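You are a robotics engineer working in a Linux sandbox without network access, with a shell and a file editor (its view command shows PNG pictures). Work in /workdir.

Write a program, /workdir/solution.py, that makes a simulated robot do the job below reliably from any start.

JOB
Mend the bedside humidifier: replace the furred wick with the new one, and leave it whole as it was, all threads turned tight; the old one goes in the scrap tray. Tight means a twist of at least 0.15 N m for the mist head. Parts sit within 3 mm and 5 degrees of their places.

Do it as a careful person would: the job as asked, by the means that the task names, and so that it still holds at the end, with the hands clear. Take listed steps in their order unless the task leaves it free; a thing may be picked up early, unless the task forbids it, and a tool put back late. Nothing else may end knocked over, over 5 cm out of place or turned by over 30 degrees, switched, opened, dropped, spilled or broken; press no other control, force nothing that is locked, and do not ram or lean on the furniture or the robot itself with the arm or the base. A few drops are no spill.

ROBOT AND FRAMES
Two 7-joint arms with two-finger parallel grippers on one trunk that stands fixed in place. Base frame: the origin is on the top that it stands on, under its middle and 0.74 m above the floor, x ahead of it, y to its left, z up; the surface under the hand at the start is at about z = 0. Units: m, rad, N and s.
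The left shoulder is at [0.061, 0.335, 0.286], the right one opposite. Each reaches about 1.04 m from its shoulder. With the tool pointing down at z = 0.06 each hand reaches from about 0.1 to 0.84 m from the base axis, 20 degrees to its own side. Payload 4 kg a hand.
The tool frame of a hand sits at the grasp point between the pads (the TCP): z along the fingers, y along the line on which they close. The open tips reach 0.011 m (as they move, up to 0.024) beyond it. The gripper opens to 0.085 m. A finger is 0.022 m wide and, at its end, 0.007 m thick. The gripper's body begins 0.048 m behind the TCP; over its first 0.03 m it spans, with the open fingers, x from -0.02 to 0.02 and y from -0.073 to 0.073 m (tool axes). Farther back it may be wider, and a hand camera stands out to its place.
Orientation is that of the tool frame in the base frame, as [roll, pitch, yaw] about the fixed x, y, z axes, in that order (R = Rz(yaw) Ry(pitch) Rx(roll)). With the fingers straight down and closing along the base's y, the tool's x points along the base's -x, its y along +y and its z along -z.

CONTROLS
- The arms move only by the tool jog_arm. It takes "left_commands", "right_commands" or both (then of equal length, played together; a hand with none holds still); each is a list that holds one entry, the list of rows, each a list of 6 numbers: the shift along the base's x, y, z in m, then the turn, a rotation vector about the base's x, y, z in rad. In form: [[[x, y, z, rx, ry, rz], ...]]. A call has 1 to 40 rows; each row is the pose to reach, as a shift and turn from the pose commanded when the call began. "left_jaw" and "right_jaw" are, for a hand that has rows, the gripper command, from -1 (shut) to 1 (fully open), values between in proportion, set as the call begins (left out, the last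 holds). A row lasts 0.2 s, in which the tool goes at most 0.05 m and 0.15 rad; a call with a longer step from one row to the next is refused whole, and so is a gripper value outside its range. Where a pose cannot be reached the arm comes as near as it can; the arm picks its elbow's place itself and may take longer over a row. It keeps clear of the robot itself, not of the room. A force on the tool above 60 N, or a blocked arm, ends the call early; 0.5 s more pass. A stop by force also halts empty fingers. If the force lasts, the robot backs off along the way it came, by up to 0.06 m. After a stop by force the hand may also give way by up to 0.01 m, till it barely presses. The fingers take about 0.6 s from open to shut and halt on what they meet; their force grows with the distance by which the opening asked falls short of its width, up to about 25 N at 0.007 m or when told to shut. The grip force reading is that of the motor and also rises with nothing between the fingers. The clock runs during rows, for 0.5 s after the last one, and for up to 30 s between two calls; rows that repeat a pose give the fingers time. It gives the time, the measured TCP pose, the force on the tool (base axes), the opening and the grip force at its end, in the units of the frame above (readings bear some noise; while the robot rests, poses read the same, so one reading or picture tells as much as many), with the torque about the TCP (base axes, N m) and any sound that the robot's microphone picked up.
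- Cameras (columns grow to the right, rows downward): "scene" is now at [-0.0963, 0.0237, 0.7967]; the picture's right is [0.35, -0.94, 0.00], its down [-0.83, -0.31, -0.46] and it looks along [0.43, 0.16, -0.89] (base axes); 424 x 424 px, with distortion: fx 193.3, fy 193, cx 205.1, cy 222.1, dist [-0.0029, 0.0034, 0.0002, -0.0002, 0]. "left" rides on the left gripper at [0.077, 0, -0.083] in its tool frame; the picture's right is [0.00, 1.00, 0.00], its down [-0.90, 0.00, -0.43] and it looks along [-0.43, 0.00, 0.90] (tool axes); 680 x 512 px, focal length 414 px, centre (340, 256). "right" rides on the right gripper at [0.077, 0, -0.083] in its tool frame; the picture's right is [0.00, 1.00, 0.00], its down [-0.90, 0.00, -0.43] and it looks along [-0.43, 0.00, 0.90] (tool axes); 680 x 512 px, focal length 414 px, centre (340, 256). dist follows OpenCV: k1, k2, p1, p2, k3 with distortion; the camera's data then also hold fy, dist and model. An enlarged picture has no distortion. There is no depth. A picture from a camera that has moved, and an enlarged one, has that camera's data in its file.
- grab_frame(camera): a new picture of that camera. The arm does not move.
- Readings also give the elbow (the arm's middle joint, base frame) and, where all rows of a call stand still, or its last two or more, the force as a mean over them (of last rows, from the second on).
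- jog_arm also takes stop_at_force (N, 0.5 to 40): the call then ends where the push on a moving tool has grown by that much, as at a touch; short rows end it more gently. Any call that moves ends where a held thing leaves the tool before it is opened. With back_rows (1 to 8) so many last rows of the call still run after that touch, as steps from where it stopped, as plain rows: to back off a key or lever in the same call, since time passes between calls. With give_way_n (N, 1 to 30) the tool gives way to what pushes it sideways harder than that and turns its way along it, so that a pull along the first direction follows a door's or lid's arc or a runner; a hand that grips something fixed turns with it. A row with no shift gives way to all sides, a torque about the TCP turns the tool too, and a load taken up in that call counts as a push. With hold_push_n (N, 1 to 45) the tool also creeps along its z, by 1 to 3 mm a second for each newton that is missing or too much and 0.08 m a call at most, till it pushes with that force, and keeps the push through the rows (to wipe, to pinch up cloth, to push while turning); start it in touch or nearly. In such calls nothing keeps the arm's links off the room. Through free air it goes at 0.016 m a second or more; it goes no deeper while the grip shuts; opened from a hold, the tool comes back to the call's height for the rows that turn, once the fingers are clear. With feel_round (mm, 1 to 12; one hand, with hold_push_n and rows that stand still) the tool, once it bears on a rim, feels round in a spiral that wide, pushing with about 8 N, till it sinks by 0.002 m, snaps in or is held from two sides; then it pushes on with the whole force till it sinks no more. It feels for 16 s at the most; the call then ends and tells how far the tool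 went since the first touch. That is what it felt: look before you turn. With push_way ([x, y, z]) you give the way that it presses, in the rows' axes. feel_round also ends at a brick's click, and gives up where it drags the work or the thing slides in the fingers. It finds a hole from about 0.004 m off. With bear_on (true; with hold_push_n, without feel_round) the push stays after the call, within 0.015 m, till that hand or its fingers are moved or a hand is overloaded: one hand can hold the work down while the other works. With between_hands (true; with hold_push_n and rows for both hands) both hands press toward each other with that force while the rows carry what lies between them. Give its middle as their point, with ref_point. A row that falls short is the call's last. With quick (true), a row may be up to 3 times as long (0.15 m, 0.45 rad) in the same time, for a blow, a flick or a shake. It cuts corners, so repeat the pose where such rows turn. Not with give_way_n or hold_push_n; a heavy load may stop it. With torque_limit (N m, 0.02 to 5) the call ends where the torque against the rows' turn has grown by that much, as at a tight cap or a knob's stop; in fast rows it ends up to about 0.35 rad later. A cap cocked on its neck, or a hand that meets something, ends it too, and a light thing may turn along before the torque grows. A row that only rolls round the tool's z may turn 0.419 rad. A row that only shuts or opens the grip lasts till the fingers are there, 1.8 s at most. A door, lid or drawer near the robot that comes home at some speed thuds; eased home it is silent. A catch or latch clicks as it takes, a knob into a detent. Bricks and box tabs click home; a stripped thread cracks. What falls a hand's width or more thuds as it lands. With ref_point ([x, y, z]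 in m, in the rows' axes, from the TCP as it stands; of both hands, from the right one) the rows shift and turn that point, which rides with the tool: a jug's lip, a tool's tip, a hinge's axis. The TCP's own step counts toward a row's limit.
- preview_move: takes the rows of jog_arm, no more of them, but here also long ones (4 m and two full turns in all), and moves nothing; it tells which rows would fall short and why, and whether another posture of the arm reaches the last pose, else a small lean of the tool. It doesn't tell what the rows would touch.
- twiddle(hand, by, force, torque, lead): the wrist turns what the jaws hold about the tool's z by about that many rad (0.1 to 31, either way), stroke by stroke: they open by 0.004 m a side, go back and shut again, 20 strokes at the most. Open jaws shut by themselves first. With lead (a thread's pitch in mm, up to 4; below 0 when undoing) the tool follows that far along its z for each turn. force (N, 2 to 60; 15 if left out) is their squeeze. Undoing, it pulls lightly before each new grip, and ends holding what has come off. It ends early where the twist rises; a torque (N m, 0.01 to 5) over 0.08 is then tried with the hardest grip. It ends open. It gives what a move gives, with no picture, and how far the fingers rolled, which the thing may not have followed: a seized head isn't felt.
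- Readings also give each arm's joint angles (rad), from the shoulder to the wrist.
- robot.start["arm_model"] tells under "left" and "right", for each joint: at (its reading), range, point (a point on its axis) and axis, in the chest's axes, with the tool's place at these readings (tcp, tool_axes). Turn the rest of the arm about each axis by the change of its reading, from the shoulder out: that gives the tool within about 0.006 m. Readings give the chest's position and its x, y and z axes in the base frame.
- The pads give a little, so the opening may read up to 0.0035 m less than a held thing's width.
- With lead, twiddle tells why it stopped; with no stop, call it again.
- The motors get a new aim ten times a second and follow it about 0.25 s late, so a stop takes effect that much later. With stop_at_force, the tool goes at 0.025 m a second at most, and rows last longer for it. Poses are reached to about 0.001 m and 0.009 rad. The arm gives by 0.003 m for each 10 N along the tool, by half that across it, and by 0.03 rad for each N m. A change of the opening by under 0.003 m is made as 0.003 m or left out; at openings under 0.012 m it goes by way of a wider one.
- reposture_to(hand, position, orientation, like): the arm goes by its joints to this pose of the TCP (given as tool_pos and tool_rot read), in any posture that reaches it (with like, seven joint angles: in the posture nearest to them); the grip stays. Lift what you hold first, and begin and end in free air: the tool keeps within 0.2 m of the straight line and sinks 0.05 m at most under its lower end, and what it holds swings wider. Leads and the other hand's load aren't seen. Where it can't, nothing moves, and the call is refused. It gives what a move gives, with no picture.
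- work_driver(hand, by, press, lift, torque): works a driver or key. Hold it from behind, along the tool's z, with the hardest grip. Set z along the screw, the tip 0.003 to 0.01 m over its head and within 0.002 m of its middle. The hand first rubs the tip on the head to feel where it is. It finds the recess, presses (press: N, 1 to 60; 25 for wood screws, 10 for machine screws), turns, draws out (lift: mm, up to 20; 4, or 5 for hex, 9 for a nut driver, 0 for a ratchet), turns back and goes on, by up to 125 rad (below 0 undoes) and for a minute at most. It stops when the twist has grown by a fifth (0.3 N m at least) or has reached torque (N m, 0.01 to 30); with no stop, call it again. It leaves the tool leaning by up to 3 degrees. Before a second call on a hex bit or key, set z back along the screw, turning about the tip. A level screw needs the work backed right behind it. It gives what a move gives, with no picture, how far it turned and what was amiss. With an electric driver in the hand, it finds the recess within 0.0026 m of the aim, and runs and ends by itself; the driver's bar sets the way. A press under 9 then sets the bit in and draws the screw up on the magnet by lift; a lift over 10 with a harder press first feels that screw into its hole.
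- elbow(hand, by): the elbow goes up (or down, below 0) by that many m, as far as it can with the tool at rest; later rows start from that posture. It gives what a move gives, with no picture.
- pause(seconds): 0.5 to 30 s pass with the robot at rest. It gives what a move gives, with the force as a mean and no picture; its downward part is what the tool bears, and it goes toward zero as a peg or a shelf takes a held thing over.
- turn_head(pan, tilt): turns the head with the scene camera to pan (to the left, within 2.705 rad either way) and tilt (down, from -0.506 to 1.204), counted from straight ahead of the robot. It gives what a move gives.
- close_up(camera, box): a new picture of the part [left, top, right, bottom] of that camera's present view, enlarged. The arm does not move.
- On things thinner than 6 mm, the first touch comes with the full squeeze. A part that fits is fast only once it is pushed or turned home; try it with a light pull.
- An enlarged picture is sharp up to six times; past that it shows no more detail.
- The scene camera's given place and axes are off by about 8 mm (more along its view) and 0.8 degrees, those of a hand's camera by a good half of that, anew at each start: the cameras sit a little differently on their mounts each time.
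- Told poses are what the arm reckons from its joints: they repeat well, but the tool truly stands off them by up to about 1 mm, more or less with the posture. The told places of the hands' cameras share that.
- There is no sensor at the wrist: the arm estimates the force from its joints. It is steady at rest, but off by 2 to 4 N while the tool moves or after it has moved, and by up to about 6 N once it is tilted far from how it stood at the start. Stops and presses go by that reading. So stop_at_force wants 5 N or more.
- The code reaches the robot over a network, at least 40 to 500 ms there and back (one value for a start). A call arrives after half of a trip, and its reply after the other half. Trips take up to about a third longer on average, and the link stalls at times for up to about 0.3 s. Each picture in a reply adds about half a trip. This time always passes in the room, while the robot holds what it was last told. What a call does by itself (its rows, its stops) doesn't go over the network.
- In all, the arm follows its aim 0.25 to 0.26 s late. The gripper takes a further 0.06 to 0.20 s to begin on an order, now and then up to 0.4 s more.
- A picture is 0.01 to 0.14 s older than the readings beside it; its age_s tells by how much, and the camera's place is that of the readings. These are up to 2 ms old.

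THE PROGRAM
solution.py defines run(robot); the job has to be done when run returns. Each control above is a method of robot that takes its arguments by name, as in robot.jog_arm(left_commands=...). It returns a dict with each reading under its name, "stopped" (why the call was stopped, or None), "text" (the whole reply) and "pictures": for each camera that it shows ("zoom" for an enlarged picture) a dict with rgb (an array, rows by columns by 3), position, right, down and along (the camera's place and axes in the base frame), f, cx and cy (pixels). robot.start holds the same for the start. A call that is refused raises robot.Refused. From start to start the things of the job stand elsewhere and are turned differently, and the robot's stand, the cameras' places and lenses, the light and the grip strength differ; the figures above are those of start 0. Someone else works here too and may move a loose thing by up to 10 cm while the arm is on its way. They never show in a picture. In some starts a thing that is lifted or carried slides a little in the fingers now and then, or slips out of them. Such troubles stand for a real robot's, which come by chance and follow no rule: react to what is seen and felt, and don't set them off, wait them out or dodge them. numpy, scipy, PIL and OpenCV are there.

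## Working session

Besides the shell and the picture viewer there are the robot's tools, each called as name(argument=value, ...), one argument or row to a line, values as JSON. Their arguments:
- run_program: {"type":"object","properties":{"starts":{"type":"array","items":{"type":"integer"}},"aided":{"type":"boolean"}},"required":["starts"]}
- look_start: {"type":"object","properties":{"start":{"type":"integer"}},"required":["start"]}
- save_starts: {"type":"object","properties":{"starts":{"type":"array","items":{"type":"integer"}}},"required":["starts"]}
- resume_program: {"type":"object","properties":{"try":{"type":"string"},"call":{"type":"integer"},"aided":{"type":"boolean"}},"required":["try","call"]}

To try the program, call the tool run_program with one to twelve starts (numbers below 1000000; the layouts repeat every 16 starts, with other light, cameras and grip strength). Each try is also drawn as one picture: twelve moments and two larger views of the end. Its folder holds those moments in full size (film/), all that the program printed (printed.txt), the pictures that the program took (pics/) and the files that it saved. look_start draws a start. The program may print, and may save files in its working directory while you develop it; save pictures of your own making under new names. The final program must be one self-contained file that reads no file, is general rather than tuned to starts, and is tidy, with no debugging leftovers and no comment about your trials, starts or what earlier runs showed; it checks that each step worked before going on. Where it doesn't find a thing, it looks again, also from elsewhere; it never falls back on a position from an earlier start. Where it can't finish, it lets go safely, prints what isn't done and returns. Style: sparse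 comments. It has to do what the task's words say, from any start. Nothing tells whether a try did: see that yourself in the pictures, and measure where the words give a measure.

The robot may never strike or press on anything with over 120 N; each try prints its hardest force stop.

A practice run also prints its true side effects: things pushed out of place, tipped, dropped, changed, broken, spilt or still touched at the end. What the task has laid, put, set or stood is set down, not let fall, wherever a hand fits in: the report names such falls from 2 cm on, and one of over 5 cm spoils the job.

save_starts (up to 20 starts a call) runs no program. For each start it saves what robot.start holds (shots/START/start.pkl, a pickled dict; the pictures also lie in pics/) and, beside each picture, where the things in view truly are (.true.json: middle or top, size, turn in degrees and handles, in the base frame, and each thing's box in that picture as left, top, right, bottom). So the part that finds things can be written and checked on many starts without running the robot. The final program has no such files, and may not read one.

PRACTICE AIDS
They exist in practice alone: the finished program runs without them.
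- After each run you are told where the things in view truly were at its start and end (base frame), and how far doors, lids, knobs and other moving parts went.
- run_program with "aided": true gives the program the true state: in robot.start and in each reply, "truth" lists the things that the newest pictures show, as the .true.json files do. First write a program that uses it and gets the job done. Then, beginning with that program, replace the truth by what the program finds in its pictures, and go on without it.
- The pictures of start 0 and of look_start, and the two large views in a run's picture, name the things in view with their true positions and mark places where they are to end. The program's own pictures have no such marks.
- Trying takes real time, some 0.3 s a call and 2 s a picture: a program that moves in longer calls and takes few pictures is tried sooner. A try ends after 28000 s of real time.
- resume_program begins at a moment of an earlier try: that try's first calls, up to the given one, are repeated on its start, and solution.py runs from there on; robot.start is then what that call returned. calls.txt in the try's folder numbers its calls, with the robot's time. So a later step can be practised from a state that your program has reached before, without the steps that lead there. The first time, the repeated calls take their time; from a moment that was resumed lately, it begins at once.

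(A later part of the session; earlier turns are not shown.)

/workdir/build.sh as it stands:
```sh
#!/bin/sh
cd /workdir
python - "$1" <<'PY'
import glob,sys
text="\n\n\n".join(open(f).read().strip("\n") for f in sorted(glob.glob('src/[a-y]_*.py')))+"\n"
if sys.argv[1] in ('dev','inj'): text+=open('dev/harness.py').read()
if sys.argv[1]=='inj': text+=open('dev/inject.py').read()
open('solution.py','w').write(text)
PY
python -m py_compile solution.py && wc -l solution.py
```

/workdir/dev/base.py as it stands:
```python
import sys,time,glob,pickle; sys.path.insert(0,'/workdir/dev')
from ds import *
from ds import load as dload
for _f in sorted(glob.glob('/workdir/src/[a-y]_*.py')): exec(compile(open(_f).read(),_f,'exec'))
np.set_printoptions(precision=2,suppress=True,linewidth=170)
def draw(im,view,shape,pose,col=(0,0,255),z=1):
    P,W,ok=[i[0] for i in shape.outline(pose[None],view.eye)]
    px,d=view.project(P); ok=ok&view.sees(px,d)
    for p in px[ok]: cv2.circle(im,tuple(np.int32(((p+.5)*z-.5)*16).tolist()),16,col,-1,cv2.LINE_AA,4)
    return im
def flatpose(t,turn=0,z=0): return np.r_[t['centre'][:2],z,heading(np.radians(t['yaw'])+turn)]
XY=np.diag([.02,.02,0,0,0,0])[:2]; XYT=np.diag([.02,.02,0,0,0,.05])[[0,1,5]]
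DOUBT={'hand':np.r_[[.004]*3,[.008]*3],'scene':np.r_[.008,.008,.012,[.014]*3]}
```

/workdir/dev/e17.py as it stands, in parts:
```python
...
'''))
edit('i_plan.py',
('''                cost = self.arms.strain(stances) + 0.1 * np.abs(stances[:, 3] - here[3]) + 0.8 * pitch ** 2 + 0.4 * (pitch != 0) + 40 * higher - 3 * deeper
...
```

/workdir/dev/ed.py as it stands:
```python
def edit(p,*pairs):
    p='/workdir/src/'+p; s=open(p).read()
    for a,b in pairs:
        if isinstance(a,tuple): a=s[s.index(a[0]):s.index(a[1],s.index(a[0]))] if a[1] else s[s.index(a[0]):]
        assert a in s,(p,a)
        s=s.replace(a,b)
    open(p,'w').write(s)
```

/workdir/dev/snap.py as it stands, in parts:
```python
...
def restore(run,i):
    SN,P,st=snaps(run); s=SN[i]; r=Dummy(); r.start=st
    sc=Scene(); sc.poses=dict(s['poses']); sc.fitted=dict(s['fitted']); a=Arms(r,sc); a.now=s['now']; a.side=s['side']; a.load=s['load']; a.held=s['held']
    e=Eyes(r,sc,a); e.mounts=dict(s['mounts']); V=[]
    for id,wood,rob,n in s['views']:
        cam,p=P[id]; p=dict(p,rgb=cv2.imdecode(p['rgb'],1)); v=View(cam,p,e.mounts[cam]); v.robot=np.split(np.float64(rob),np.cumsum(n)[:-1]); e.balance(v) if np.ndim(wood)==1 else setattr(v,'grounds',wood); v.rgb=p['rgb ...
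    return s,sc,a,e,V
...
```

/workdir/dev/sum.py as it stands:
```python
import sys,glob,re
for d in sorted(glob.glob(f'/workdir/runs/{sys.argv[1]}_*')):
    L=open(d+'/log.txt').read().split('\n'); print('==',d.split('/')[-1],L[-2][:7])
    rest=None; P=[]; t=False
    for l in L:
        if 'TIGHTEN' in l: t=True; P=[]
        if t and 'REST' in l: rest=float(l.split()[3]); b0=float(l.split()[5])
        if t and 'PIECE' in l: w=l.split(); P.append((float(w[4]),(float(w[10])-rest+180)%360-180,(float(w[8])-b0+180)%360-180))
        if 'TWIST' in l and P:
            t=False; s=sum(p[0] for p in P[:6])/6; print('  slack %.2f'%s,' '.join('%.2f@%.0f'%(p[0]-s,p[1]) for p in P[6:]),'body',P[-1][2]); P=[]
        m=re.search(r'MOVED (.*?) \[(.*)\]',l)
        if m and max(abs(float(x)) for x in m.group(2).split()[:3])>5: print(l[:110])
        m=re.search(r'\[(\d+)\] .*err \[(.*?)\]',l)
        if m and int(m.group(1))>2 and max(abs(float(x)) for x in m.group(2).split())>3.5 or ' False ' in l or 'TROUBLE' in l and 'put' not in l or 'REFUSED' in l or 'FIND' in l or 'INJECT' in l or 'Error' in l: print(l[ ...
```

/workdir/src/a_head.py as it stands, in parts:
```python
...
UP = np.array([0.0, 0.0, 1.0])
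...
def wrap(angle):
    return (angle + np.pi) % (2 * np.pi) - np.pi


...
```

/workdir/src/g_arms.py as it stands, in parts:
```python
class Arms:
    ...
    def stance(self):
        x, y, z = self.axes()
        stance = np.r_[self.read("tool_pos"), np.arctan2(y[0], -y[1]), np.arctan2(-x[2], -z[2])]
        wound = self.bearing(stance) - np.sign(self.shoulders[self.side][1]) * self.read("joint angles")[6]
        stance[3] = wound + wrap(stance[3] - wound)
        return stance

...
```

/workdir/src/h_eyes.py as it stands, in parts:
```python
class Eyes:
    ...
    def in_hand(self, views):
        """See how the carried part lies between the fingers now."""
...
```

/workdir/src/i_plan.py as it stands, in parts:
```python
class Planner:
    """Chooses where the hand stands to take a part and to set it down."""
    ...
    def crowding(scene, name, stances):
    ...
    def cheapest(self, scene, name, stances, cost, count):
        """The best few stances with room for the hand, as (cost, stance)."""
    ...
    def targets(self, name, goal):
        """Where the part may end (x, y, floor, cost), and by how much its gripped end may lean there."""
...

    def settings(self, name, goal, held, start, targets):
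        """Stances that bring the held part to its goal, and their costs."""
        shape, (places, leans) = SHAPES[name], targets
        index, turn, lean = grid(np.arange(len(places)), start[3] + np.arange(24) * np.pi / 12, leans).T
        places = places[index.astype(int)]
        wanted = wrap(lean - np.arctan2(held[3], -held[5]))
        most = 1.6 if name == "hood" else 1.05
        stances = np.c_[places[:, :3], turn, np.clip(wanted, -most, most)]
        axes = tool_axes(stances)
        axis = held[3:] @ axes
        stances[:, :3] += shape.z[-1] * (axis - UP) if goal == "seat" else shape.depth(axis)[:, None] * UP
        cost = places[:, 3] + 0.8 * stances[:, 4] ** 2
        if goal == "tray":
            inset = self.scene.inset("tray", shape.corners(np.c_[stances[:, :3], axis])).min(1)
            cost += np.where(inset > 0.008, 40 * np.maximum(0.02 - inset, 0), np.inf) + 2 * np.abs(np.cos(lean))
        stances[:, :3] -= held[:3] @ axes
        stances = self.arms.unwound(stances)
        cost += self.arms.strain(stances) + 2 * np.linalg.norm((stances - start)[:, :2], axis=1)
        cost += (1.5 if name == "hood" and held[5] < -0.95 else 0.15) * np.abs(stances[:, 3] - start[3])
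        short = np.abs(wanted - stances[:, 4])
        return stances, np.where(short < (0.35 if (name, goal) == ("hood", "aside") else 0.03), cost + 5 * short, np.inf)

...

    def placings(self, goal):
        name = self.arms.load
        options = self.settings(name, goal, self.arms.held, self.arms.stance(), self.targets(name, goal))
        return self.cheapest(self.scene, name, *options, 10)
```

run_program(
  starts=[23,27,24,29,31,22,18],
  aided=true,
)

```text
start 23: the program ran to its end; ended at 115 s after 63 calls; force stops 0; side effects: none; picture: runs/030_start23/film.png
truly, at the start (base frame, m): humidifier body middle [0.324, 0.031, 0.056], turned -97.0 degrees; new wick middle [0.302, -0.162, 0.053], turned -7.0 degrees; humidifier hood middle [0.324, 0.031, 0.119], turned -97.0 degrees; scrap tray inside top [0.245, 0.227, 0.014], turned -80.0 degrees; humidifier leaflet middle [0.63, -0.095, 0.133], turned -89.0 degrees; scrap tray middle [0.245, 0.227, 0.023], turned -80.0 degrees; humidifier parts board middle [0.317, 0.041, 0.016], turned -80.0 degrees
truly, at the end (base frame, m): humidifier body middle [0.324, 0.031, 0.056], turned -97.0 degrees; new wick middle [0.302, -0.162, 0.053], turned -7.0 degrees; humidifier hood middle [0.445, 0.225, 0.041], turned 10.0 degrees; mist head middle [0.324, 0.031, 0.105], turned -97.0 degrees; scrap tray inside top [0.245, 0.227, 0.014], turned -80.0 degrees
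the hood slipped out; looking again
there is no way to get there; looking again
there is no way to get there; looking again
there is no way to get there; looking again
there is no way to get there; looking again
there is no way to get there; looking again
there is no way to get there; looking again
le "solution.py", line 1661, in g
    if _ST['cpu'] > _MAXT: raise RuntimeError('too many troubles')
                           ^^^^^^^^^^^^^^^^^^^^^^^^^^^^^^^^^^^^^^^
RuntimeError: too many troubles

start 27: the program ran to its end; ended at 596 s after 250 calls; force stops 0; side effects: none; picture: runs/030_start27/film.png
truly, at the start (base frame, m): humidifier body middle [0.246, -0.086, 0.056], turned -63.0 degrees; new wick middle [0.261, 0.06, 0.053], turned -172.0 degrees; humidifier hood middle [0.246, -0.086, 0.119], turned -63.0 degrees; scrap tray inside top [0.233, 0.16, 0.014], turned -88.0 degrees; scrap tray middle [0.233, 0.16, 0.023], turned -88.0 degrees; humidifier leaflet middle [0.585, -0.191, 0.133], turned -90.0 degrees; humidifier parts board middle [0.278, -0.034, 0.016], turned -88.0 degrees
truly, at the end (base frame, m): humidifier body middle [0.248, -0.086, 0.056], turned -64.0 degrees; humidifier hood middle [0.248, -0.086, 0.119], turned -61.0 degrees; mist head middle [0.248, -0.086, 0.105], turned 87.0 degrees; furred wick middle [0.221, 0.171, 0.025], turned 28.0 degrees; scrap tray inside top [0.233, 0.16, 0.014], turned -88.0 degrees
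the fingers missed the hood; looking again
the hood slipped out; looking again
the new wick slipped out; looking again
The wick is replaced, the mist head is tight and the hood is back on.

start 24: the program ran to its end; ended at 566 s after 214 calls; force stops 0; side effects: none; picture: runs/030_start24/film.png
truly, at the start (base frame, m): humidifier body middle [0.258, 0.04, 0.056], turned -74.0 degrees; new wick middle [0.221, -0.216, 0.053], turned 100.0 degrees; humidifier hood middle [0.258, 0.04, 0.119], turned -74.0 degrees; mist head middle [0.258, 0.04, 0.105], turned -74.0 degrees; scrap tray inside top [0.281, 0.216, 0.014], turned -91.0 degrees; humidifier leaflet middle [0.614, 0.178, 0.133], turned -91.0 degrees; scrap tray middle [0.281, 0.216, 0.023], turned -91.0 degrees; humidifier parts board middle [0.317, 0.02, 0.016], turned -91.0 degrees
truly, at the end (base frame, m): humidifier body middle [0.259, 0.039, 0.056], turned -75.0 degrees; humidifier hood middle [0.26, 0.038, 0.119], turned -74.0 degrees; mist head middle [0.259, 0.039, 0.105], turned 141.0 degrees; furred wick middle [0.266, 0.219, 0.025], turned -19.0 degrees; scrap tray inside top [0.281, 0.216, 0.014], turned -91.0 degrees
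the mist head slipped out; looking again
the new wick slipped out; looking again
The wick is replaced, the mist head is tight and the hood is back on.

start 29: the program ran to its end; ended at 563 s after 240 calls; force stops 0; side effects: hm furred was dropped, not set down; picture: runs/030_start29/film.png
truly, at the start (base frame, m): humidifier body middle [0.266, -0.041, 0.056], turned -102.0 degrees; new wick middle [0.236, -0.237, 0.053], turned 21.0 degrees; humidifier hood middle [0.266, -0.041, 0.119], turned -102.0 degrees; scrap tray inside top [0.266, 0.186, 0.014], turned -95.0 degrees; humidifier leaflet middle [0.601, -0.18, 0.133], turned -91.0 degrees; humidifier parts board middle [0.29, -0.012, 0.016], turned -95.0 degrees; scrap tray middle [0.266, 0.186, 0.023], turned -95.0 degrees
truly, at the end (base frame, m): humidifier body middle [0.266, -0.042, 0.056], turned -103.0 degrees; humidifier hood middle [0.266, -0.043, 0.119], turned -102.0 degrees; mist head middle [0.266, -0.042, 0.105], turned 104.0 degrees; furred wick middle [0.291, 0.189, 0.025], turned 153.0 degrees; scrap tray inside top [0.267, 0.186, 0.014], turned -95.0 degrees
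the mist head slipped out; looking again
the old wick slipped out; looking again
the new wick slipped out; looking again
the fingers missed the mist head; looking again
The wick is replaced, the mist head is tight and the hood is back on.

start 31: the program ran to its end; ended at 602 s after 231 calls; force stops 0; side effects: hm furred was dropped, not set down; picture: runs/030_start31/film.png
truly, at the start (base frame, m): humidifier body middle [0.327, 0.325, 0.056], turned -109.0 degrees; new wick middle [0.251, 0.076, 0.053], turned 8.0 degrees; humidifier hood middle [0.327, 0.325, 0.119], turned -109.0 degrees; mist head middle [0.327, 0.325, 0.105], turned -109.0 degrees; scrap tray inside top [0.455, 0.431, 0.014], turned -127.0 degrees; humidifier leaflet middle [0.517, -0.086, 0.133], turned -141.0 degrees; scrap tray middle [0.455, 0.431, 0.023], turned -127.0 degrees; humidifier parts board middle [0.368, 0.252, 0.016], turned -127.0 degrees
truly, at the end (base frame, m): humidifier body middle [0.33, 0.325, 0.056], turned -112.0 degrees; humidifier hood middle [0.33, 0.325, 0.119], turned -109.0 degrees; mist head middle [0.329, 0.325, 0.105], turned 82.0 degrees; furred wick middle [0.463, 0.404, 0.025], turned 169.0 degrees; scrap tray inside top [0.455, 0.431, 0.014], turned -127.0 degrees; scrap tray middle [0.455, 0.431, 0.023], turned -127.0 degrees
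the old wick slipped out; looking again
the new wick slipped out; looking again
the fingers missed the mist head; looking again
The wick is replaced, the mist head is tight and the hood is back on.

start 22: the program ran to its end; ended at 708 s after 274 calls; force stops 0; side effects: none; picture: runs/030_start22/film.png
truly, at the start (base frame, m): humidifier body middle [0.398, -0.04, 0.056], turned -86.0 degrees; new wick middle [0.209, -0.073, 0.053], turned 70.0 degrees; humidifier hood middle [0.398, -0.04, 0.119], turned -86.0 degrees; mist head middle [0.398, -0.04, 0.105], turned -86.0 degrees; scrap tray inside top [0.251, 0.069, 0.014], turned 61.0 degrees; humidifier parts board middle [0.339, 0.005, 0.016], turned -96.0 degrees; scrap tray middle [0.251, 0.069, 0.023], turned 61.0 degrees; humidifier leaflet middle [0.637, -0.07, 0.133], turned -91.0 degrees
truly, at the end (base frame, m): humidifier body middle [0.4, -0.039, 0.056], turned -92.0 degrees; new wick middle [0.399, -0.039, 0.075], turned 64.0 degrees; humidifier hood middle [0.4, -0.039, 0.119], turned -85.0 degrees; furred wick middle [0.25, 0.069, 0.025], turned -36.0 degrees; scrap tray inside top [0.251, 0.069, 0.014], turned 61.0 degrees
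the mist head slipped out; looking again
there is no way to get there; looking again
the fingers missed the hood; looking again
the hood slipped out; looking again
The wick is replaced, the mist head is tight and the hood is back on.

start 18: the program ran to its end; ended at 644 s after 311 calls; force stops 0; side effects: none; picture: runs/030_start18/film.png
truly, at the start (base frame, m): humidifier body middle [0.385, -0.058, 0.056], turned -70.0 degrees; new wick middle [0.159, -0.233, 0.011], turned 88.0 degrees; humidifier hood middle [0.385, -0.058, 0.119], turned -70.0 degrees; scrap tray inside top [0.334, 0.12, 0.014], turned -91.0 degrees; scrap tray middle [0.334, 0.12, 0.023], turned -91.0 degrees; humidifier leaflet middle [0.651, -0.106, 0.133], turned -90.0 degrees; humidifier parts board middle [0.369, -0.076, 0.016], turned -91.0 degrees
truly, at the end (base frame, m): humidifier body middle [0.387, -0.057, 0.056], turned -73.0 degrees; new wick middle [0.387, -0.058, 0.075], turned 113.0 degrees; humidifier hood middle [0.387, -0.057, 0.119], turned -73.0 degrees; mist head middle [0.387, -0.057, 0.105], turned 126.0 degrees; furred wick middle [0.333, 0.118, 0.025], turned -33.0 degrees; scrap tray inside top [0.334, 0.12, 0.014], turned -91.0 degrees
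there is no way to get there; looking again
there is no way to get there; setting down on the spot
the new wick slipped out; looking again
the hood slipped out; looking again
The wick is replaced, the mist head is tight and the hood is back on.
```

```bash
cd /workdir; python dev/sum.py 030 | cut -c1-150
```

```text
== 030_start18  643.7 
 277.7 TROUBLE carry there is no way to get there
 283.5   MOVED new wick [  1.   0. -98.   0.   1.]
 347.0 INJECT move body [56.2 10.2  0. ]
 349.0 INJECT slip new wick [327.9 -95.5 158.5]
 352.0 TROUBLE carry the new wick slipped out
 358.1 FIND new wick right
 358.1  [21] sight new wick () ['wide'] True [0.68, 0.65, 0.48] err [ 3.2 -0.2 -4.2] tilt 0/180  1.3s
  slack 0.01 0.21@9 0.46@14 0.59@17 0.27@17 body -3.0
 591.1 INJECT slip hood [453.2  80.6 133.9]
 594.0 TROUBLE carry the hood slipped out
 604.0 FIND hood right
== 030_start22  707.2 
 212.0 INJECT slip mist head [ 439.4 -136.2  147.6]
 215.5 TROUBLE carry the mist head slipped out
 229.9 FIND mist head left
 314.6 TROUBLE carry there is no way to get there
 319.7   MOVED new wick [-107.  -31.   -7.    0.    0.]
 328.6   MOVED new wick [  0.   1. -99.   0.   0.]
  slack -0.05 0.27@9 0.20@14 0.41@15 -0.06@15 body -7.0
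 587.0 INJECT move hood [28.2 12.3  0. ]
 601.3 TROUBLE carry the fingers missed the hood
 639.6 INJECT slip hood [430.7 116.  178.5]
 643.1 TROUBLE carry the hood slipped out
 650.2 FIND hood right
 665.0  [41] sight hood () [] False [-0.29] err [ 24.8 -48.4   0. ] tilt 0/0  0.2s
== 030_start23 
  62.1 INJECT slip hood [359.9 110.2 180.1]
  64.9 TROUBLE carry the hood slipped out
  74.4 FIND hood right
  74.4  [6] sight hood () ['wide'] True [0.71, 0.62, 0.46] err [10.  -3.6 -2.2] tilt 126/136  1.2s
  88.7  [7] sight hood () [] False [0.34, 0.27, 0.27] err [10.  -3.6 -2.2] tilt 126/136  0.5s
  96.5 TROUBLE carry there is no way to get there
 112.0 TROUBLE carry there is no way to get there
 112.0 TROUBLE carry there is no way to get there
 112.0 TROUBLE carry there is no way to get there
 112.0 TROUBLE carry there is no way to get there
 112.0 TROUBLE carry there is no way to get there
    if _ST['cpu'] > _MAXT: raise RuntimeError('too many troubles')
RuntimeError: too many troubles
== 030_start24  565.1 
  49.2 INJECT move body [-32.3   9.7   0. ]
  53.4  [4] sight hood () [] False [-0.02] err [-31.8   9.5   0. ] tilt 0/0 fitted 0.2s
 208.8 INJECT slip mist head [407.3 108.2 146.7]
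 212.9 TROUBLE carry the mist head slipped out
 225.3 FIND mist head left
 300.6 TROUBLE carry the new wick slipped out
 313.2 FIND new wick left
  slack -0.03 0.20@8 0.44@11 0.00@12 0.48@14 -0.17@14 body -1.0
== 030_start27  595.2 
  50.8 INJECT move body [-63.9  68.1   0. ]
  63.0 TROUBLE carry the fingers missed the hood
  91.3 INJECT slip hood [255.  -77.6 181.4]
  94.4 TROUBLE carry the hood slipped out
 100.6  [6] track body () [] False [0.45, 0.45] err [ 1.2 -0.3]  0.2s
 100.6  [7] track body () ['wide'] False [0.45, 0.45] err [ 1.2 -0.3]  0.2s
 100.6  [8] sight mist head () ['wide'] False [0.02, -0.47] err [ 1.2 -0.3  0. ] tilt 0/0 fitted 0.5s
 100.6 FIND hood right
 100.6  [9] sight hood () ['wide'] False [0.4, 0.28, 0.19] None  1.4s
 100.6  [10] sight hood () ['wide'] False [0.38, 0.33, 0.27] None  1.5s
 108.9  [11] sight hood () ['wide'] False [0.16, 0.07, -0.1] None  1.0s
 347.5 INJECT slip new wick [261.6  59.3 106.8]
 350.4 TROUBLE carry the new wick slipped out
 359.6 FIND new wick right
  slack 0.07 0.21@5 0.50@11 0.47@16 0.23@16 body -2.0
== 030_start29  563.2 
 190.1 INJECT slip mist head [375.2 -77.1 146.4]
 193.4 TROUBLE carry the mist head slipped out
 206.2 FIND mist head left
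 242.9 INJECT slip old wick [250.6 179.4 189.6]
 246.1 TROUBLE carry the old wick slipped out
 254.1 FIND old wick left
 265.8 INJECT move new wick [18.5 37.5  0. ]
 273.2  [20] sight new wick () [] False [-0.11] err [20.2 36.8  0. ] tilt 0/0  0.3s
 289.1 TROUBLE carry the new wick slipped out
 299.8 FIND new wick left
 336.8 INJECT move mist head [ 70.2 -33.7   0. ]
 340.8  [33] sight mist head () [] False [-0.52] err [ 70.5 -33.6   0. ] tilt 0/0  0.1s
 354.8 TROUBLE carry the fingers missed the mist head
  slack -0.07 0.16@7 0.51@12 0.41@12 0.16@12 body -1.0
== 030_start31  601.5 
 250.1 INJECT slip old wick [449.4 437.1 189.5]
 253.3 TROUBLE carry the old wick slipped out
 265.9 FIND old wick left
 298.9 INJECT slip new wick [253.6  73.7  69.6]
 302.2 TROUBLE carry the new wick slipped out
 310.9 FIND new wick left
 351.6 INJECT move mist head [ 32.8 -42.9   0. ]
 368.1 TROUBLE carry the fingers missed the mist head
 396.3 INJECT move body [12.2 28.3  0. ]
  slack 0.06 0.38@9 0.25@14 0.58@19 -0.16@19 body -3.0
```

```bash
cd /workdir; awk '$1>=238 && $1<=350' runs/030_start18/log.txt | cut -c1-210 | grep -v "track\|MOVED" | awk '!/preview/ || n++%6==0' | head -70
```

```text
 244.5   #85 jog_ l 26 {stop_at_force: 7} [303.8  76.5  53.1] F [0.5 1.8 1.5] Tz -0.05 w 0.0221 g 30.0   
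 246.1   #86 jog_ l 5 {left_jaw: -0.06} [304.1  76.4  53.2] F [0.  1.5 0.6] Tz -0.1 w 0.0407 g 0.1   
 247.9   #87 jog_ l 6 {} [304.4  76.2 135.3] F [1.1 1.2 0.6] Tz -0.09 w 0.0407 g 0.1   
 247.9  [14] sight old wick () [] True [0.57, 0.56, 0.31] err [-0.2 -0.2  0. ] tilt 90/90  0.6s
 247.9 CARRY new wick aside left
 247.9  grasps new wick aside left 6 3.85 az/pitch [-180.4  -29.8] held [22.6 -0.  32.7] 2.1s
 247.9  grasps new wick aside left 6 3.85 az/pitch [-180.4  -29.8] held [22.6 -0.  32.7] 1.8s
 257.8   #91 jog_ l 21 {left_jaw: 1.0} [ 192.6 -231.8  134.5] F [-2.9 -2.1  0.6] Tz -0.32 w 0.0849 g 0.1   
 257.8  [15] sight new wick () [] True [0.73, 0.73, 0.73] err [-0.1 -0.6  0. ] tilt 90/90  0.5s
 257.8  grasps new wick aside left 6 3.74 az/pitch [-181.5  -29.8] held [22.6 -0.  32.7] 1.4s
 262.0   #96 jog_ l 5 {left_jaw: -0.06} [ 192.3 -231.7  134.1] F [-0.9 -1.5  1.6] Tz -0.25 w 0.0405 g 0.1   
 268.2   #97 jog_ l 28 {stop_at_force: 9} [ 194.7 -234.6   28.8] F [-2.8 -1.8  2.7] Tz -0.17 w 0.0405 g 0.0   
 269.9   #98 jog_ l 5 {left_jaw: -1.0} [ 194.7 -234.6   28.9] F [-2.7 -1.9  2.9] Tz -0.17 w 0.0221 g 29.8   
 269.9 PUT aside left
 269.9  placings 10 1.72 [ 275.6 -125.2   87.9] az/pitch [-136.4   60.2] 0.0s
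 269.9   preview left hand would fall short: row 7, 8 (row 7: the arm would meet the other arm; short by 0.018 m and 0.227 rad; no clear posture reaches the last pose from here;
 269.9   preview left hand would fall short: row 7, 8 (row 7: the arm would meet the other arm; short by 0.009 m and 0.14 rad; no clear posture reaches the last pose from here; 
 269.9   preview left hand would fall short: row 7, 8 (row 7: the arm would meet the other arm; short by 0.021 m and 0.314 rad; no clear posture reaches the last pose from here;
 277.7   #114 jog_ l 25 {} [ 271.4 -117.3  187.5] F [ 0.2  3.1 -0.7] Tz -0.49 w 0.0221 g 29.7   
 277.7  [16] in_hand new wick () [] None [0.68] err [0.1 0.  0.1] tilt 4/179  0.2s
 277.7  placings 0  0.0s
 277.7 TROUBLE put there is no way to get there
 277.7 TROUBLE carry there is no way to get there
 277.7 BACK_OFF left
 277.7 PUT aside left
 277.7  placings 0  0.0s
 277.7 TROUBLE put there is no way to get there
 283.5   #118 jog_ l 22 {stop_at_force: 7} [ 272.3 -117.6   89.1] F [-0.8  0.7  2.2] Tz -0.15 w 0.0216 g 29.5   
 284.6   #119 jog_ l 22 {stop_at_force: 7} [ 270.9 -117.5   89.4] F [-0.9 -0.6  1.2] Tz -0.16 w 0.0216 g 29.7 stopped in row 2 (left hand): the force on the tool changed by as much  
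 286.1   #120 jog_ l 24 {stop_at_force: 7} [ 270.7 -117.3   89.4] F [-1.   0.3  0.3] Tz -0.26 w 0.0216 g 29.4 stopped in row 5 (left hand): the force on the tool changed by as much  
 287.8   #121 jog_ l 5 {left_jaw: -0.06} [ 270.8 -117.4   89.4] F [-0.9  0.2 -0.1] Tz -0.27 w 0.0405 g 0.0   
 289.2   #122 jog_ l 4 {} [ 271.4 -117.1  139.2] F [ 1.3  1.7 -0.7] Tz -0.45 w 0.0405 g 0.1   
 289.2  [17] sight new wick () [] True [0.67, 0.67, 0.62] err [-1.7 -0.8 -1.4] tilt 3/180  0.5s
 291.7   #125 jog_ l 5 {} [ 271.4 -117.   210.6] F [ 0.   1.5 -1.4] Tz -0.42 w 0.0405 g 0.1   
 291.7 SURVEY left
 295.9   #127 jog_ l 17 {left_jaw: 1.0} [275.1 -29.7 399.8] F [ 0.1  1.5 -0.2] Tz -0.25 w 0.0851 g 0.1   
 299.8   #128 jog_ l 16 {left_jaw: 1.0} [290.4 346.1 399.9] F [-1.9 -1.8  0.1] Tz -0.24 w 0.0851 g 0.0   
 303.7   #129 jog_ l 16 {left_jaw: 1.0} [300.7 560.2 399.4] F [-3.9 -0.1  1.5] Tz -0.07 w 0.0851 g 0.0   
 307.0   #130 repo l 0 {} [300.  560.  400.4] F [-1.6  0.6 -0.7] Tz -0.08 w 0.0851 g 0.1   
 307.0 CARRY new wick seat left
 307.0  grasps new wick seat left 6 1.03 az/pitch [-31.9   0. ] held [-1.2  1.4 53.6] 0.9s
 307.0  grasps new wick seat right 6 0.88 az/pitch [17.  0.] held [-1.8  0.  53.7] 0.8s
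 307.0 CALIBRATE right
 313.0   #133 jog_ r 17 {right_jaw: 1.0} [ 353.9 -243.4  399.6] F [-0.3 -0.4 -1.3] Tz 0.16 w 0.0851 g 0.0   
 316.9   #134 jog_ r 16 {right_jaw: 1.0} [384.9 -58.7 340. ] F [-0.8 -0.6  0. ] Tz -0.09 w 0.0851 g 0.1   
 319.2   #137 jog_ r 7 {right_jaw: 1.0} [385.7 -56.6 230.5] F [-2.3  0.5 -0.1] Tz 0.04 w 0.0851 g 0.1   
 326.4   #140 jog_ r 31 {right_jaw: 1.0} [385.4 -57.9 229.9] F [-0.1 -0.7 -1.6] Tz 0.08 w 0.0851 g 0.2   
 329.3   #143 jog_ r 10 {right_jaw: 1.0} [385.6 -57.2 249.6] F [-1.7  0.  -0.2] Tz 0.0 w 0.0851 g 0.3   
 332.7   #146 jog_ r 12 {right_jaw: 1.0} [385.8 -57.7 230.5] F [-0.2 -0.7 -1. ] Tz 0.01 w 0.0851 g 0.1   
 332.7  grasps new wick seat right 6 0.77 az/pitch [40.  0.] held [-1.7 -0.7 53.7] 0.8s
 337.1   #149 jog_ r 9 {right_jaw: 1.0} [ 286.7 -111.8  154.3] F [-0.9 -0.1 -0.5] Tz -0.01 w 0.0851 g 0.1   
 337.1  [19] sight new wick () [] True [0.67] err [ 0.3 -0.2  0. ] tilt 0/180  0.2s
 337.1  grasps new wick seat right 6 0.71 az/pitch [40.  0.] held [ 0.   0.  53.3] 0.9s
 341.2   #154 jog_ r 5 {right_jaw: -0.06} [ 286.7 -111.7  154.5] F [-0.8 -0.1 -0.3] Tz -0.01 w 0.0405 g 0.0   
 345.0   #155 jog_ r 16 {stop_at_force: 9} [ 287.6 -112.1  106.6] F [0.5 1.4 0.1] Tz 0.1 w 0.0405 g 0.1   
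 347.0   #156 jog_ r 5 {right_jaw: -1.0} [ 287.5 -112.2  106.8] F [-0.1  0.5  0.4] Tz 0.04 w 0.0221 g 29.8   
 347.0 PUT seat right
 347.0 INJECT move body [56.2 10.2  0. ]
 347.0  placings 10 0.72 [442.  -47.3 128.3] az/pitch [40.  0.] 0.0s
 349.0   #158 jog_ r 6 {} [327.5 -95.6 211.8] F [-1.   1.1 -0.9] Tz 0.02 w 0.0221 g 29.9   
 349.0 INJECT slip new wick [327.9 -95.5 158.5]
```

```bash
cd /workdir; awk '$1>=292 && $1<=345' runs/030_start22/log.txt | cut -c1-230 | grep -v "track" | head -50
```

```text
 295.9   #97 jog_ l 12 {left_jaw: 1.0} [246.7  24.5 156.7] F [-1.1 -0.6  1.1] Tz 0.19 w 0.0851 g 0.0   
 299.2   #98 jog_ l 12 {left_jaw: 1.0} [207.4 -71.3 156.5] F [-0.8 -1.1 -2.8] Tz 0.02 w 0.0851 g 0.0   
 299.2  [18] sight new wick () [] True [0.64] err [-0.7  0.7  0. ] tilt 0/0  0.2s
 299.2  grasps new wick seat left 6 0.89 az/pitch [-50.6   0. ] held [ 0.   0.  53.3] 0.7s
 304.4   #103 jog_ l 5 {left_jaw: -0.06} [207.5 -71.3 156.5] F [-0.6 -1.1 -2.9] Tz 0.02 w 0.0401 g 0.1   
 308.7   #104 jog_ l 17 {stop_at_force: 9} [207.8 -72.1 105.9] F [ 0.5 -1.4 -1.7] Tz 0.16 w 0.0401 g 0.1   
 310.6   #105 jog_ l 5 {left_jaw: -1.0} [207.8 -71.9 105.8] F [-1.1 -0.4 -3.5] Tz 0.04 w 0.0217 g 41.2   
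 310.6 PUT seat left
 310.6  placings 10 0.76 [396.8 -39.8 128.3] az/pitch [-50.6   0. ] 0.0s
 314.6   #107 jog_ l 13 {} [397.2 -40.4 211.8] F [-1.3 -0.3 -2.2] Tz 0.16 w 0.0217 g 41.1   
 314.6  [19] in_hand new wick () [] None [0.51] err [-1.4  0.2  0.9] tilt 1/1  0.2s
 314.6  placings 0  0.1s
 314.6 TROUBLE put there is no way to get there
 314.6 TROUBLE carry there is no way to get there
 314.6 BACK_OFF left
 314.6 PUT aside left
 314.6  placings 10 0.59 [291.7 -71.1 104.1] az/pitch [-50.6   0.9] 0.0s
 319.7   MOVED new wick [-107.  -31.   -7.    0.    0.]
 319.7   #112 jog_ l 7 {} [291.  -70.8 204.8] F [-0.4 -2.3 -1.9] Tz -0.01 w 0.0217 g 40.6   
 319.7  [21] in_hand new wick () [] None [0.62] err [-0.3  0.4  0.2] tilt 1/1  0.2s
 319.7  placings 10 0.37 [290.1 -69.7 104.6] az/pitch [-50.6  -0.4] 0.0s
 328.6   MOVED new wick [  0.   1. -99.   0.   0.]
 328.6   #117 jog_ l 28 {stop_at_force: 7} [290.8 -70.1 105.5] F [-0.3 -0.8 -1.8] Tz 0.12 w 0.0217 g 41.1 stopped in row 27 (left hand): the force on the tool changed by as muc  
 330.7   #118 jog_ l 5 {left_jaw: -0.06} [290.9 -70.1 105.4] F [-0.2 -1.3 -2.4] Tz 0.11 w 0.0405 g 0.1   
 332.4   #119 jog_ l 4 {} [290.5 -70.5 155.4] F [ 0.9 -2.1 -0.7] Tz 0.1 w 0.0405 g 0.1   
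 332.4  [22] sight new wick () [] True [0.69] err [-0.1  0.3  0. ] tilt 0/0  0.2s
 332.4 SURVEY left
 341.9   #123 jog_ l 33 {left_jaw: 1.0} [299.7 560.8 400. ] F [-0.3 -2.9 -2.6] Tz 0.23 w 0.0851 g 0.1   
 344.4   #124 repo l 0 {} [300.3 560.1 399.9] F [ 0.8 -0.9 -2.9] Tz 0.16 w 0.0851 g 0.1   
 344.4 CARRY new wick seat left
 344.4  grasps new wick seat left 6 0.87 az/pitch [-47.1   0. ] held [ 0.   0.  53.3] 1.1s
 344.4  grasps new wick seat right 6 0.85 az/pitch [32.1  0. ] held [ 0.   0.  53.3] 0.9s
 344.4 CALIBRATE right
```

```bash
cd /workdir; awk '$1>=277 && $1<=278' runs/030_start18/log.txt | cut -c1-200; awk '$1>=314 && $1<=320' runs/030_start22/log.txt | cut -c1-200; cd dev; cat > t31.py <<'E'
from snap import *
for run,i,goal in (('030_start18',16,'aside'),('030_start22',20,'seat')):
    s,sc,a,e,V=restore(run,i)
    if s['method']=='in_hand': e.in_hand(V)
    print(run,s['method'],'held',a.held, 'stance',a.stance())
    for k,p in sc.poses.items(): print('  ',k,np.round(p,3))
    pl=Planner(sc,a)
    st,c=pl.settings(a.load,goal,a.held,a.stance(),pl.targets(a.load,goal))
    print('finite',np.isfinite(c).sum(),len(c),'wanted',wrap(-np.arctan2(a.held[3],-a.held[5])))
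    k=np.argsort(c)[:5]; print(st[k],c[k],pl.crowding(sc,a.load,st[k]))
E
python t31.py
```

```text
 277.7   #114 jog_ l 25 {} [ 271.4 -117.3  187.5] F [ 0.2  3.1 -0.7] Tz -0.49 w 0.0221 g 29.7   
 277.7  [16] in_hand new wick () [] None [0.68] err [0.1 0.  0.1] tilt 4/179  0.2s
 277.7  placings 0  0.0s
 277.7 TROUBLE put there is no way to get there
 277.7 TROUBLE carry there is no way to get there
 277.7 BACK_OFF left
 277.7 PUT aside left
 277.7  placings 0  0.0s
 277.7 TROUBLE put there is no way to get there
 314.6   #107 jog_ l 13 {} [397.2 -40.4 211.8] F [-1.3 -0.3 -2.2] Tz 0.16 w 0.0217 g 41.1   
 314.6  [19] in_hand new wick () [] None [0.51] err [-1.4  0.2  0.9] tilt 1/1  0.2s
 314.6  [20] track body () [] True [0.64] err [-0.5 -0.3]  0.1s
 314.6  placings 0  0.1s
 314.6 TROUBLE put there is no way to get there
 314.6 TROUBLE carry there is no way to get there
 314.6 BACK_OFF left
 314.6 PUT aside left
 314.6  placings 10 0.59 [291.7 -71.1 104.1] az/pitch [-50.6   0.9] 0.0s
 319.7   MOVED new wick [-107.  -31.   -7.    0.    0.]
 319.7   #112 jog_ l 7 {} [291.  -70.8 204.8] F [-0.4 -2.3 -1.9] Tz -0.01 w 0.0217 g 40.6   
 319.7  [21] in_hand new wick () [] None [0.62] err [-0.3  0.4  0.2] tilt 1/1  0.2s
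 319.7  placings 10 0.37 [290.1 -69.7 104.6] az/pitch [-50.6  -0.4] 0.0s
030_start18 in_hand held [ 0.02 -0.    0.03 -0.9  -0.01 -0.43] stance [ 0.27 -0.12  0.19 -2.89  1.05]
   mast [0. 0. 0. 1. 0. 0.]
   board [ 0.37 -0.07  0.    0.03  1.    0.  ]
   leaflet [ 0.65 -0.11  0.   -0.   -1.    0.  ]
   body [ 0.39 -0.06  0.01  0.    0.    1.  ]
   tray [0.33 0.12 0.01 0.03 1.   0.  ]
   socket 1 [ 0.3  -0.23  0.01  0.    0.    1.  ]
   socket 2 [ 0.41 -0.23  0.01  0.    0.    1.  ]
   hood [0.45 0.08 0.05 0.   0.   1.  ]
   mist head [ 0.46 -0.16  0.03  0.    0.    1.  ]
   old wick [0.33 0.12 0.03 0.54 0.84 0.  ]
finite 0 240 wanted 1.1251853207004032
[[ 0.34 -0.17  0.09 -2.89  1.05]
 [ 0.34 -0.17  0.09 -2.63  1.05]
 [ 0.34 -0.18  0.09 -2.37  1.05]
 [ 0.35 -0.18  0.09 -2.11  1.05]
 [ 0.35 -0.18  0.09 -1.85  1.05]] [inf inf inf inf inf] [0. 0. 0. 0. 0.]
030_start22 track held [-0.    0.    0.05 -0.02  0.01 -1.  ] stance [ 0.4  -0.04  0.21 -0.88  0.01]
   mast [0. 0. 0. 1. 0. 0.]
   board [0.34 0.01 0.   0.1  0.99 0.  ]
   leaflet [ 0.63 -0.07  0.   -0.01 -1.    0.  ]
   body [ 0.4  -0.04  0.01  0.    0.    1.  ]
   tray [0.25 0.07 0.01 0.5  0.87 0.  ]
   socket 1 [ 0.26 -0.14  0.01  0.    0.    1.  ]
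   socket 2 [ 0.36 -0.15  0.01  0.    0.    1.  ]
   hood [0.43 0.12 0.05 0.   0.   1.  ]
   mist head [ 0.44 -0.14  0.03  0.    0.    1.  ]
   old wick [ 0.25  0.07  0.03 -0.58 -0.81  0.  ]
finite 19 24 wanted 0.01562300153619356
[[ 0.4  -0.04  0.13 -0.88  0.02]
 [ 0.4  -0.04  0.13 -0.62  0.02]
 [ 0.4  -0.04  0.13 -1.14  0.02]
 [ 0.4  -0.04  0.13 -0.36  0.02]
 [ 0.4  -0.04  0.13 -1.41  0.02]] [0.   0.05 0.05 0.11 0.13] [inf inf inf inf inf]
```

```bash
cd /workdir/dev; python - <<'E'
from ed import edit
edit('i_plan.py',('''    def settings(self, name, goal, held, start, targets):
''','''    def settings(self, name, goal, held, start, targets, most=1.05):
'''),('''        most = 1.6 if name == "hood" else 1.05
''','''        most = 1.6 if name == "hood" else most
'''),(('''    def placings(self, goal):''',None),'''    def placings(self, goal):
        """The best stances for setting the load down, with leeway for how it has shifted in the fingers."""
        name = self.arms.load
        stances, costs = self.settings(name, goal, self.arms.held, self.arms.stance(), self.targets(name, goal), 1.3)
        for leeway in np.outer((0.0, 0.005), np.r_[UP, 0, 0]):
            found = self.cheapest(self.scene, name, stances + leeway, costs, 10)
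            if found:
                return [(cost, stance - leeway) for cost, stance in found]
        return []
'''))
E
awk '$1>=74 && $1<=113' ../runs/030_start23/log.txt | cut -c1-220 | head -40; C=2 python snap.py 030_start23:8
```

```text
  74.4   #39 repo r 0 {} [ 300.2 -560.6  400.1] F [-1.4  1.8  0.6] Tz 0.05 w 0.0848 g 0.0   
  74.4  [5] track body () [] True [0.63] err [ 0.  -0.2]  0.0s
  74.4 FIND hood right
  74.4  [6] sight hood () ['wide'] True [0.71, 0.62, 0.46] err [10.  -3.6 -2.2] tilt 126/136  1.2s
  74.4 INSPECT hood right
  74.4   preview right hand would fall short: row 8, 9 (row 8: joint 6 at its end (1 is at the shoulder); short by 0.095 m and 0.209 rad; another posture of the arm reaches the 
  74.4   preview right hand would fall short: row 8, 9 (row 8: joint 6 at its end (1 is at the shoulder); short by 0.095 m and 0.209 rad; another posture of the arm reaches the 
  88.7   #46 jog_ r 39 {right_jaw: 1.0} [454.6 222.4 219.6] F [1.4 1.  0.9] Tz -0.02 w 0.0848 g 0.0   
  88.7  [7] sight hood () [] False [0.34, 0.27, 0.27] err [10.  -3.6 -2.2] tilt 126/136  0.5s
  88.7  [8] sight hood () ['wide', 'near'] True [0.76, 0.63, 0.33] err [ 0.3  1.3 -0.3] tilt 134/136  2.7s
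  94.9   #49 paus r 0 {seconds: 2} [454.8 222.4 219.6] F [1.5 1.  0.8] Tz -0.02 w 0.0848 g 0.0   
  96.5   #52 jog_ r 4 {right_jaw: 1.0} [445.8 225.8 220.2] F [ 2.   1.8 -1.3] Tz 0.04 w 0.0848 g 0.0   
  96.5  [9] sight hood () [] True [0.76, 0.75, 0.75] err [ 0.  1. -0.] tilt 135/136  0.6s
  96.5 CARRY hood aside right
  96.5  grasps hood aside right 0  0.1s
  96.5  grasps hood aside left 0  0.1s
  96.5  grasps hood aside right 0  0.1s
  96.5 TROUBLE carry there is no way to get there
  96.5 BACK_OFF right
  96.5 SURVEY right
  96.5   preview right hand would fall short: row 1, 2, 3 (row 1: joint 4 at its end (1 is at the shoulder); short by 0.041 m and 0.0 rad; another posture of the arm reaches the
 106.9   #57 jog_ r 39 {right_jaw: 1.0} [ 298.9 -559.9  399.9] F [ 0.2  0.1 -0.3] Tz -0.08 w 0.0848 g 0.1   
 112.0   #58 repo r 0 {} [ 299.6 -560.3  399.6] F [ 1.8  1.  -0.8] Tz 0.04 w 0.0848 g 0.1   
 112.0  [10] track body () [] True [0.65] err [-0.  -0.2]  0.0s
 112.0 CARRY hood aside right
 112.0  grasps hood aside right 0  0.1s
 112.0  grasps hood aside left 0  0.2s
 112.0  grasps hood aside right 0  0.1s
 112.0 TROUBLE carry there is no way to get there
 112.0 BACK_OFF right
 112.0 SURVEY right
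 112.0  [11] track body () [] True [0.63] err [ 0.  -0.2]  0.0s
 112.0 CARRY hood aside right
 112.0  grasps hood aside right 0  0.1s
 112.0  grasps hood aside left 0  0.1s
 112.0  grasps hood aside right 0  0.1s
 112.0 TROUBLE carry there is no way to get there
 112.0 BACK_OFF right
 112.0 SURVEY right
 112.0  [12] track body () [] True [0.65] err [ 0.  -0.2]  0.0s
030_start23[8] sight hood () ['wide', 'near'] True [0.76, 0.63, 0.33, 0.29, 0.29] err [ 0.3  1.3 -0.3] tilt 134/136  2.9s
```

View /workdir/v/a.png

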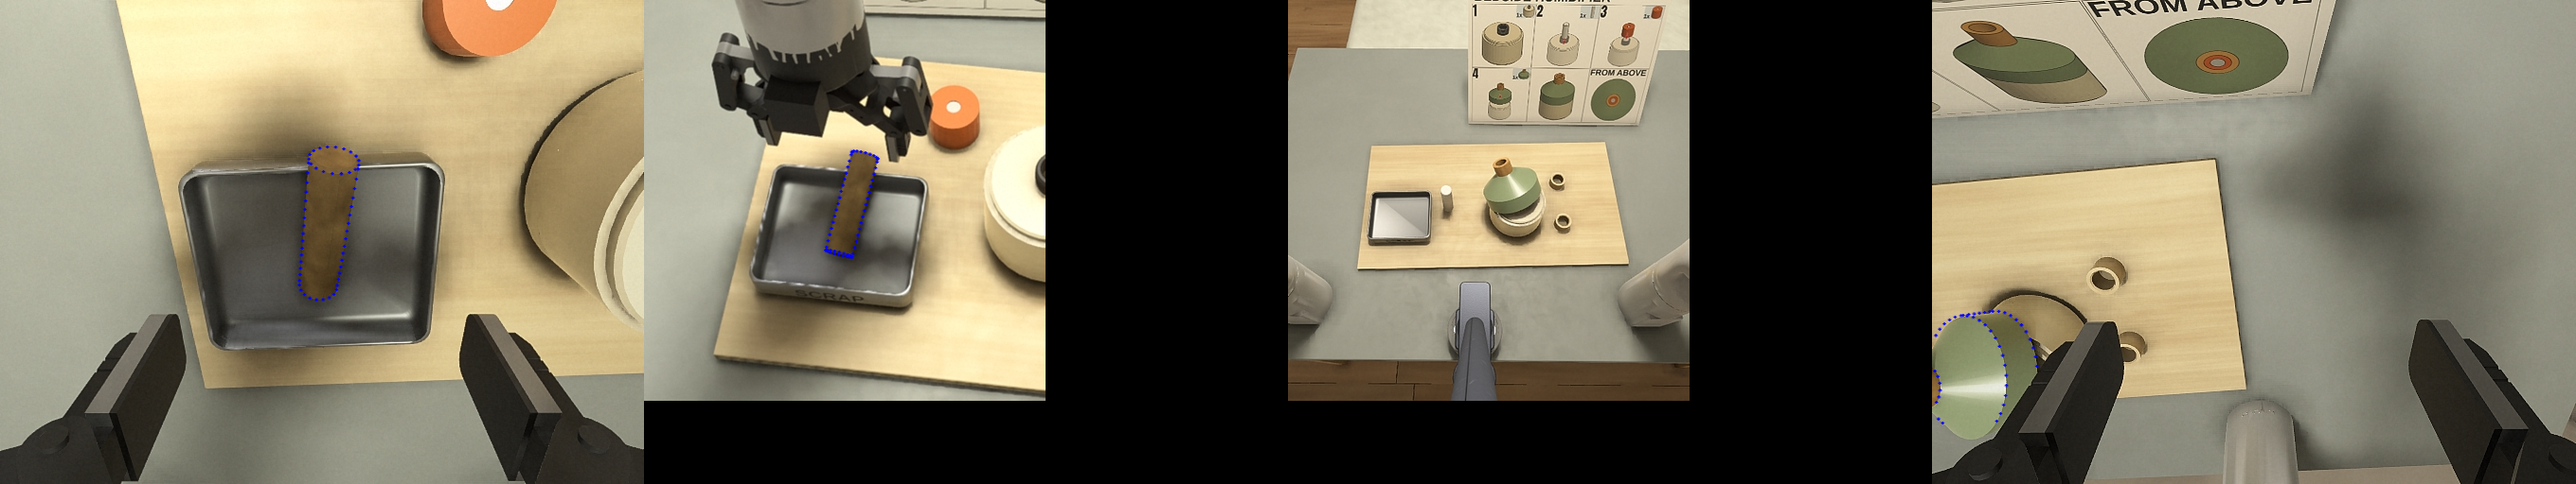

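```bash
cd /workdir; C=2 python dev/snap.py 030_start23:8
```

```text
030_start23[8] sight hood () ['wide', 'near'] True [0.76, 0.63, 0.33, 0.29, 0.29] err [ 0.3  1.3 -0.3] tilt 134/136  2.9s
```

View /workdir/v/a.png

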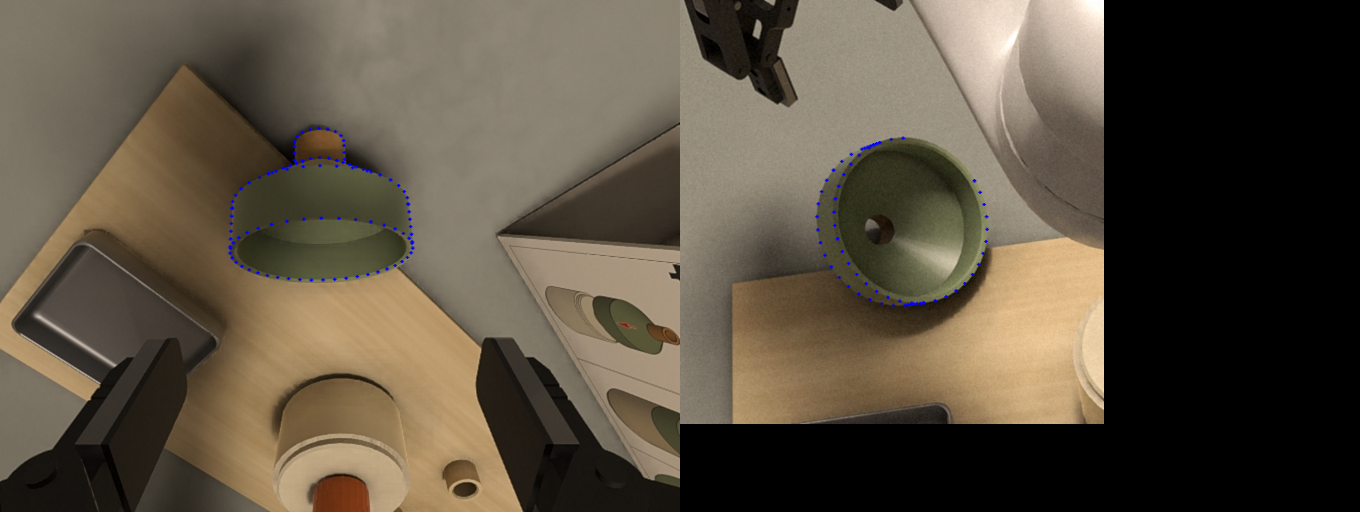

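```bash
cd /workdir; ./build.sh dev
```

```text
1696 solution.py
```

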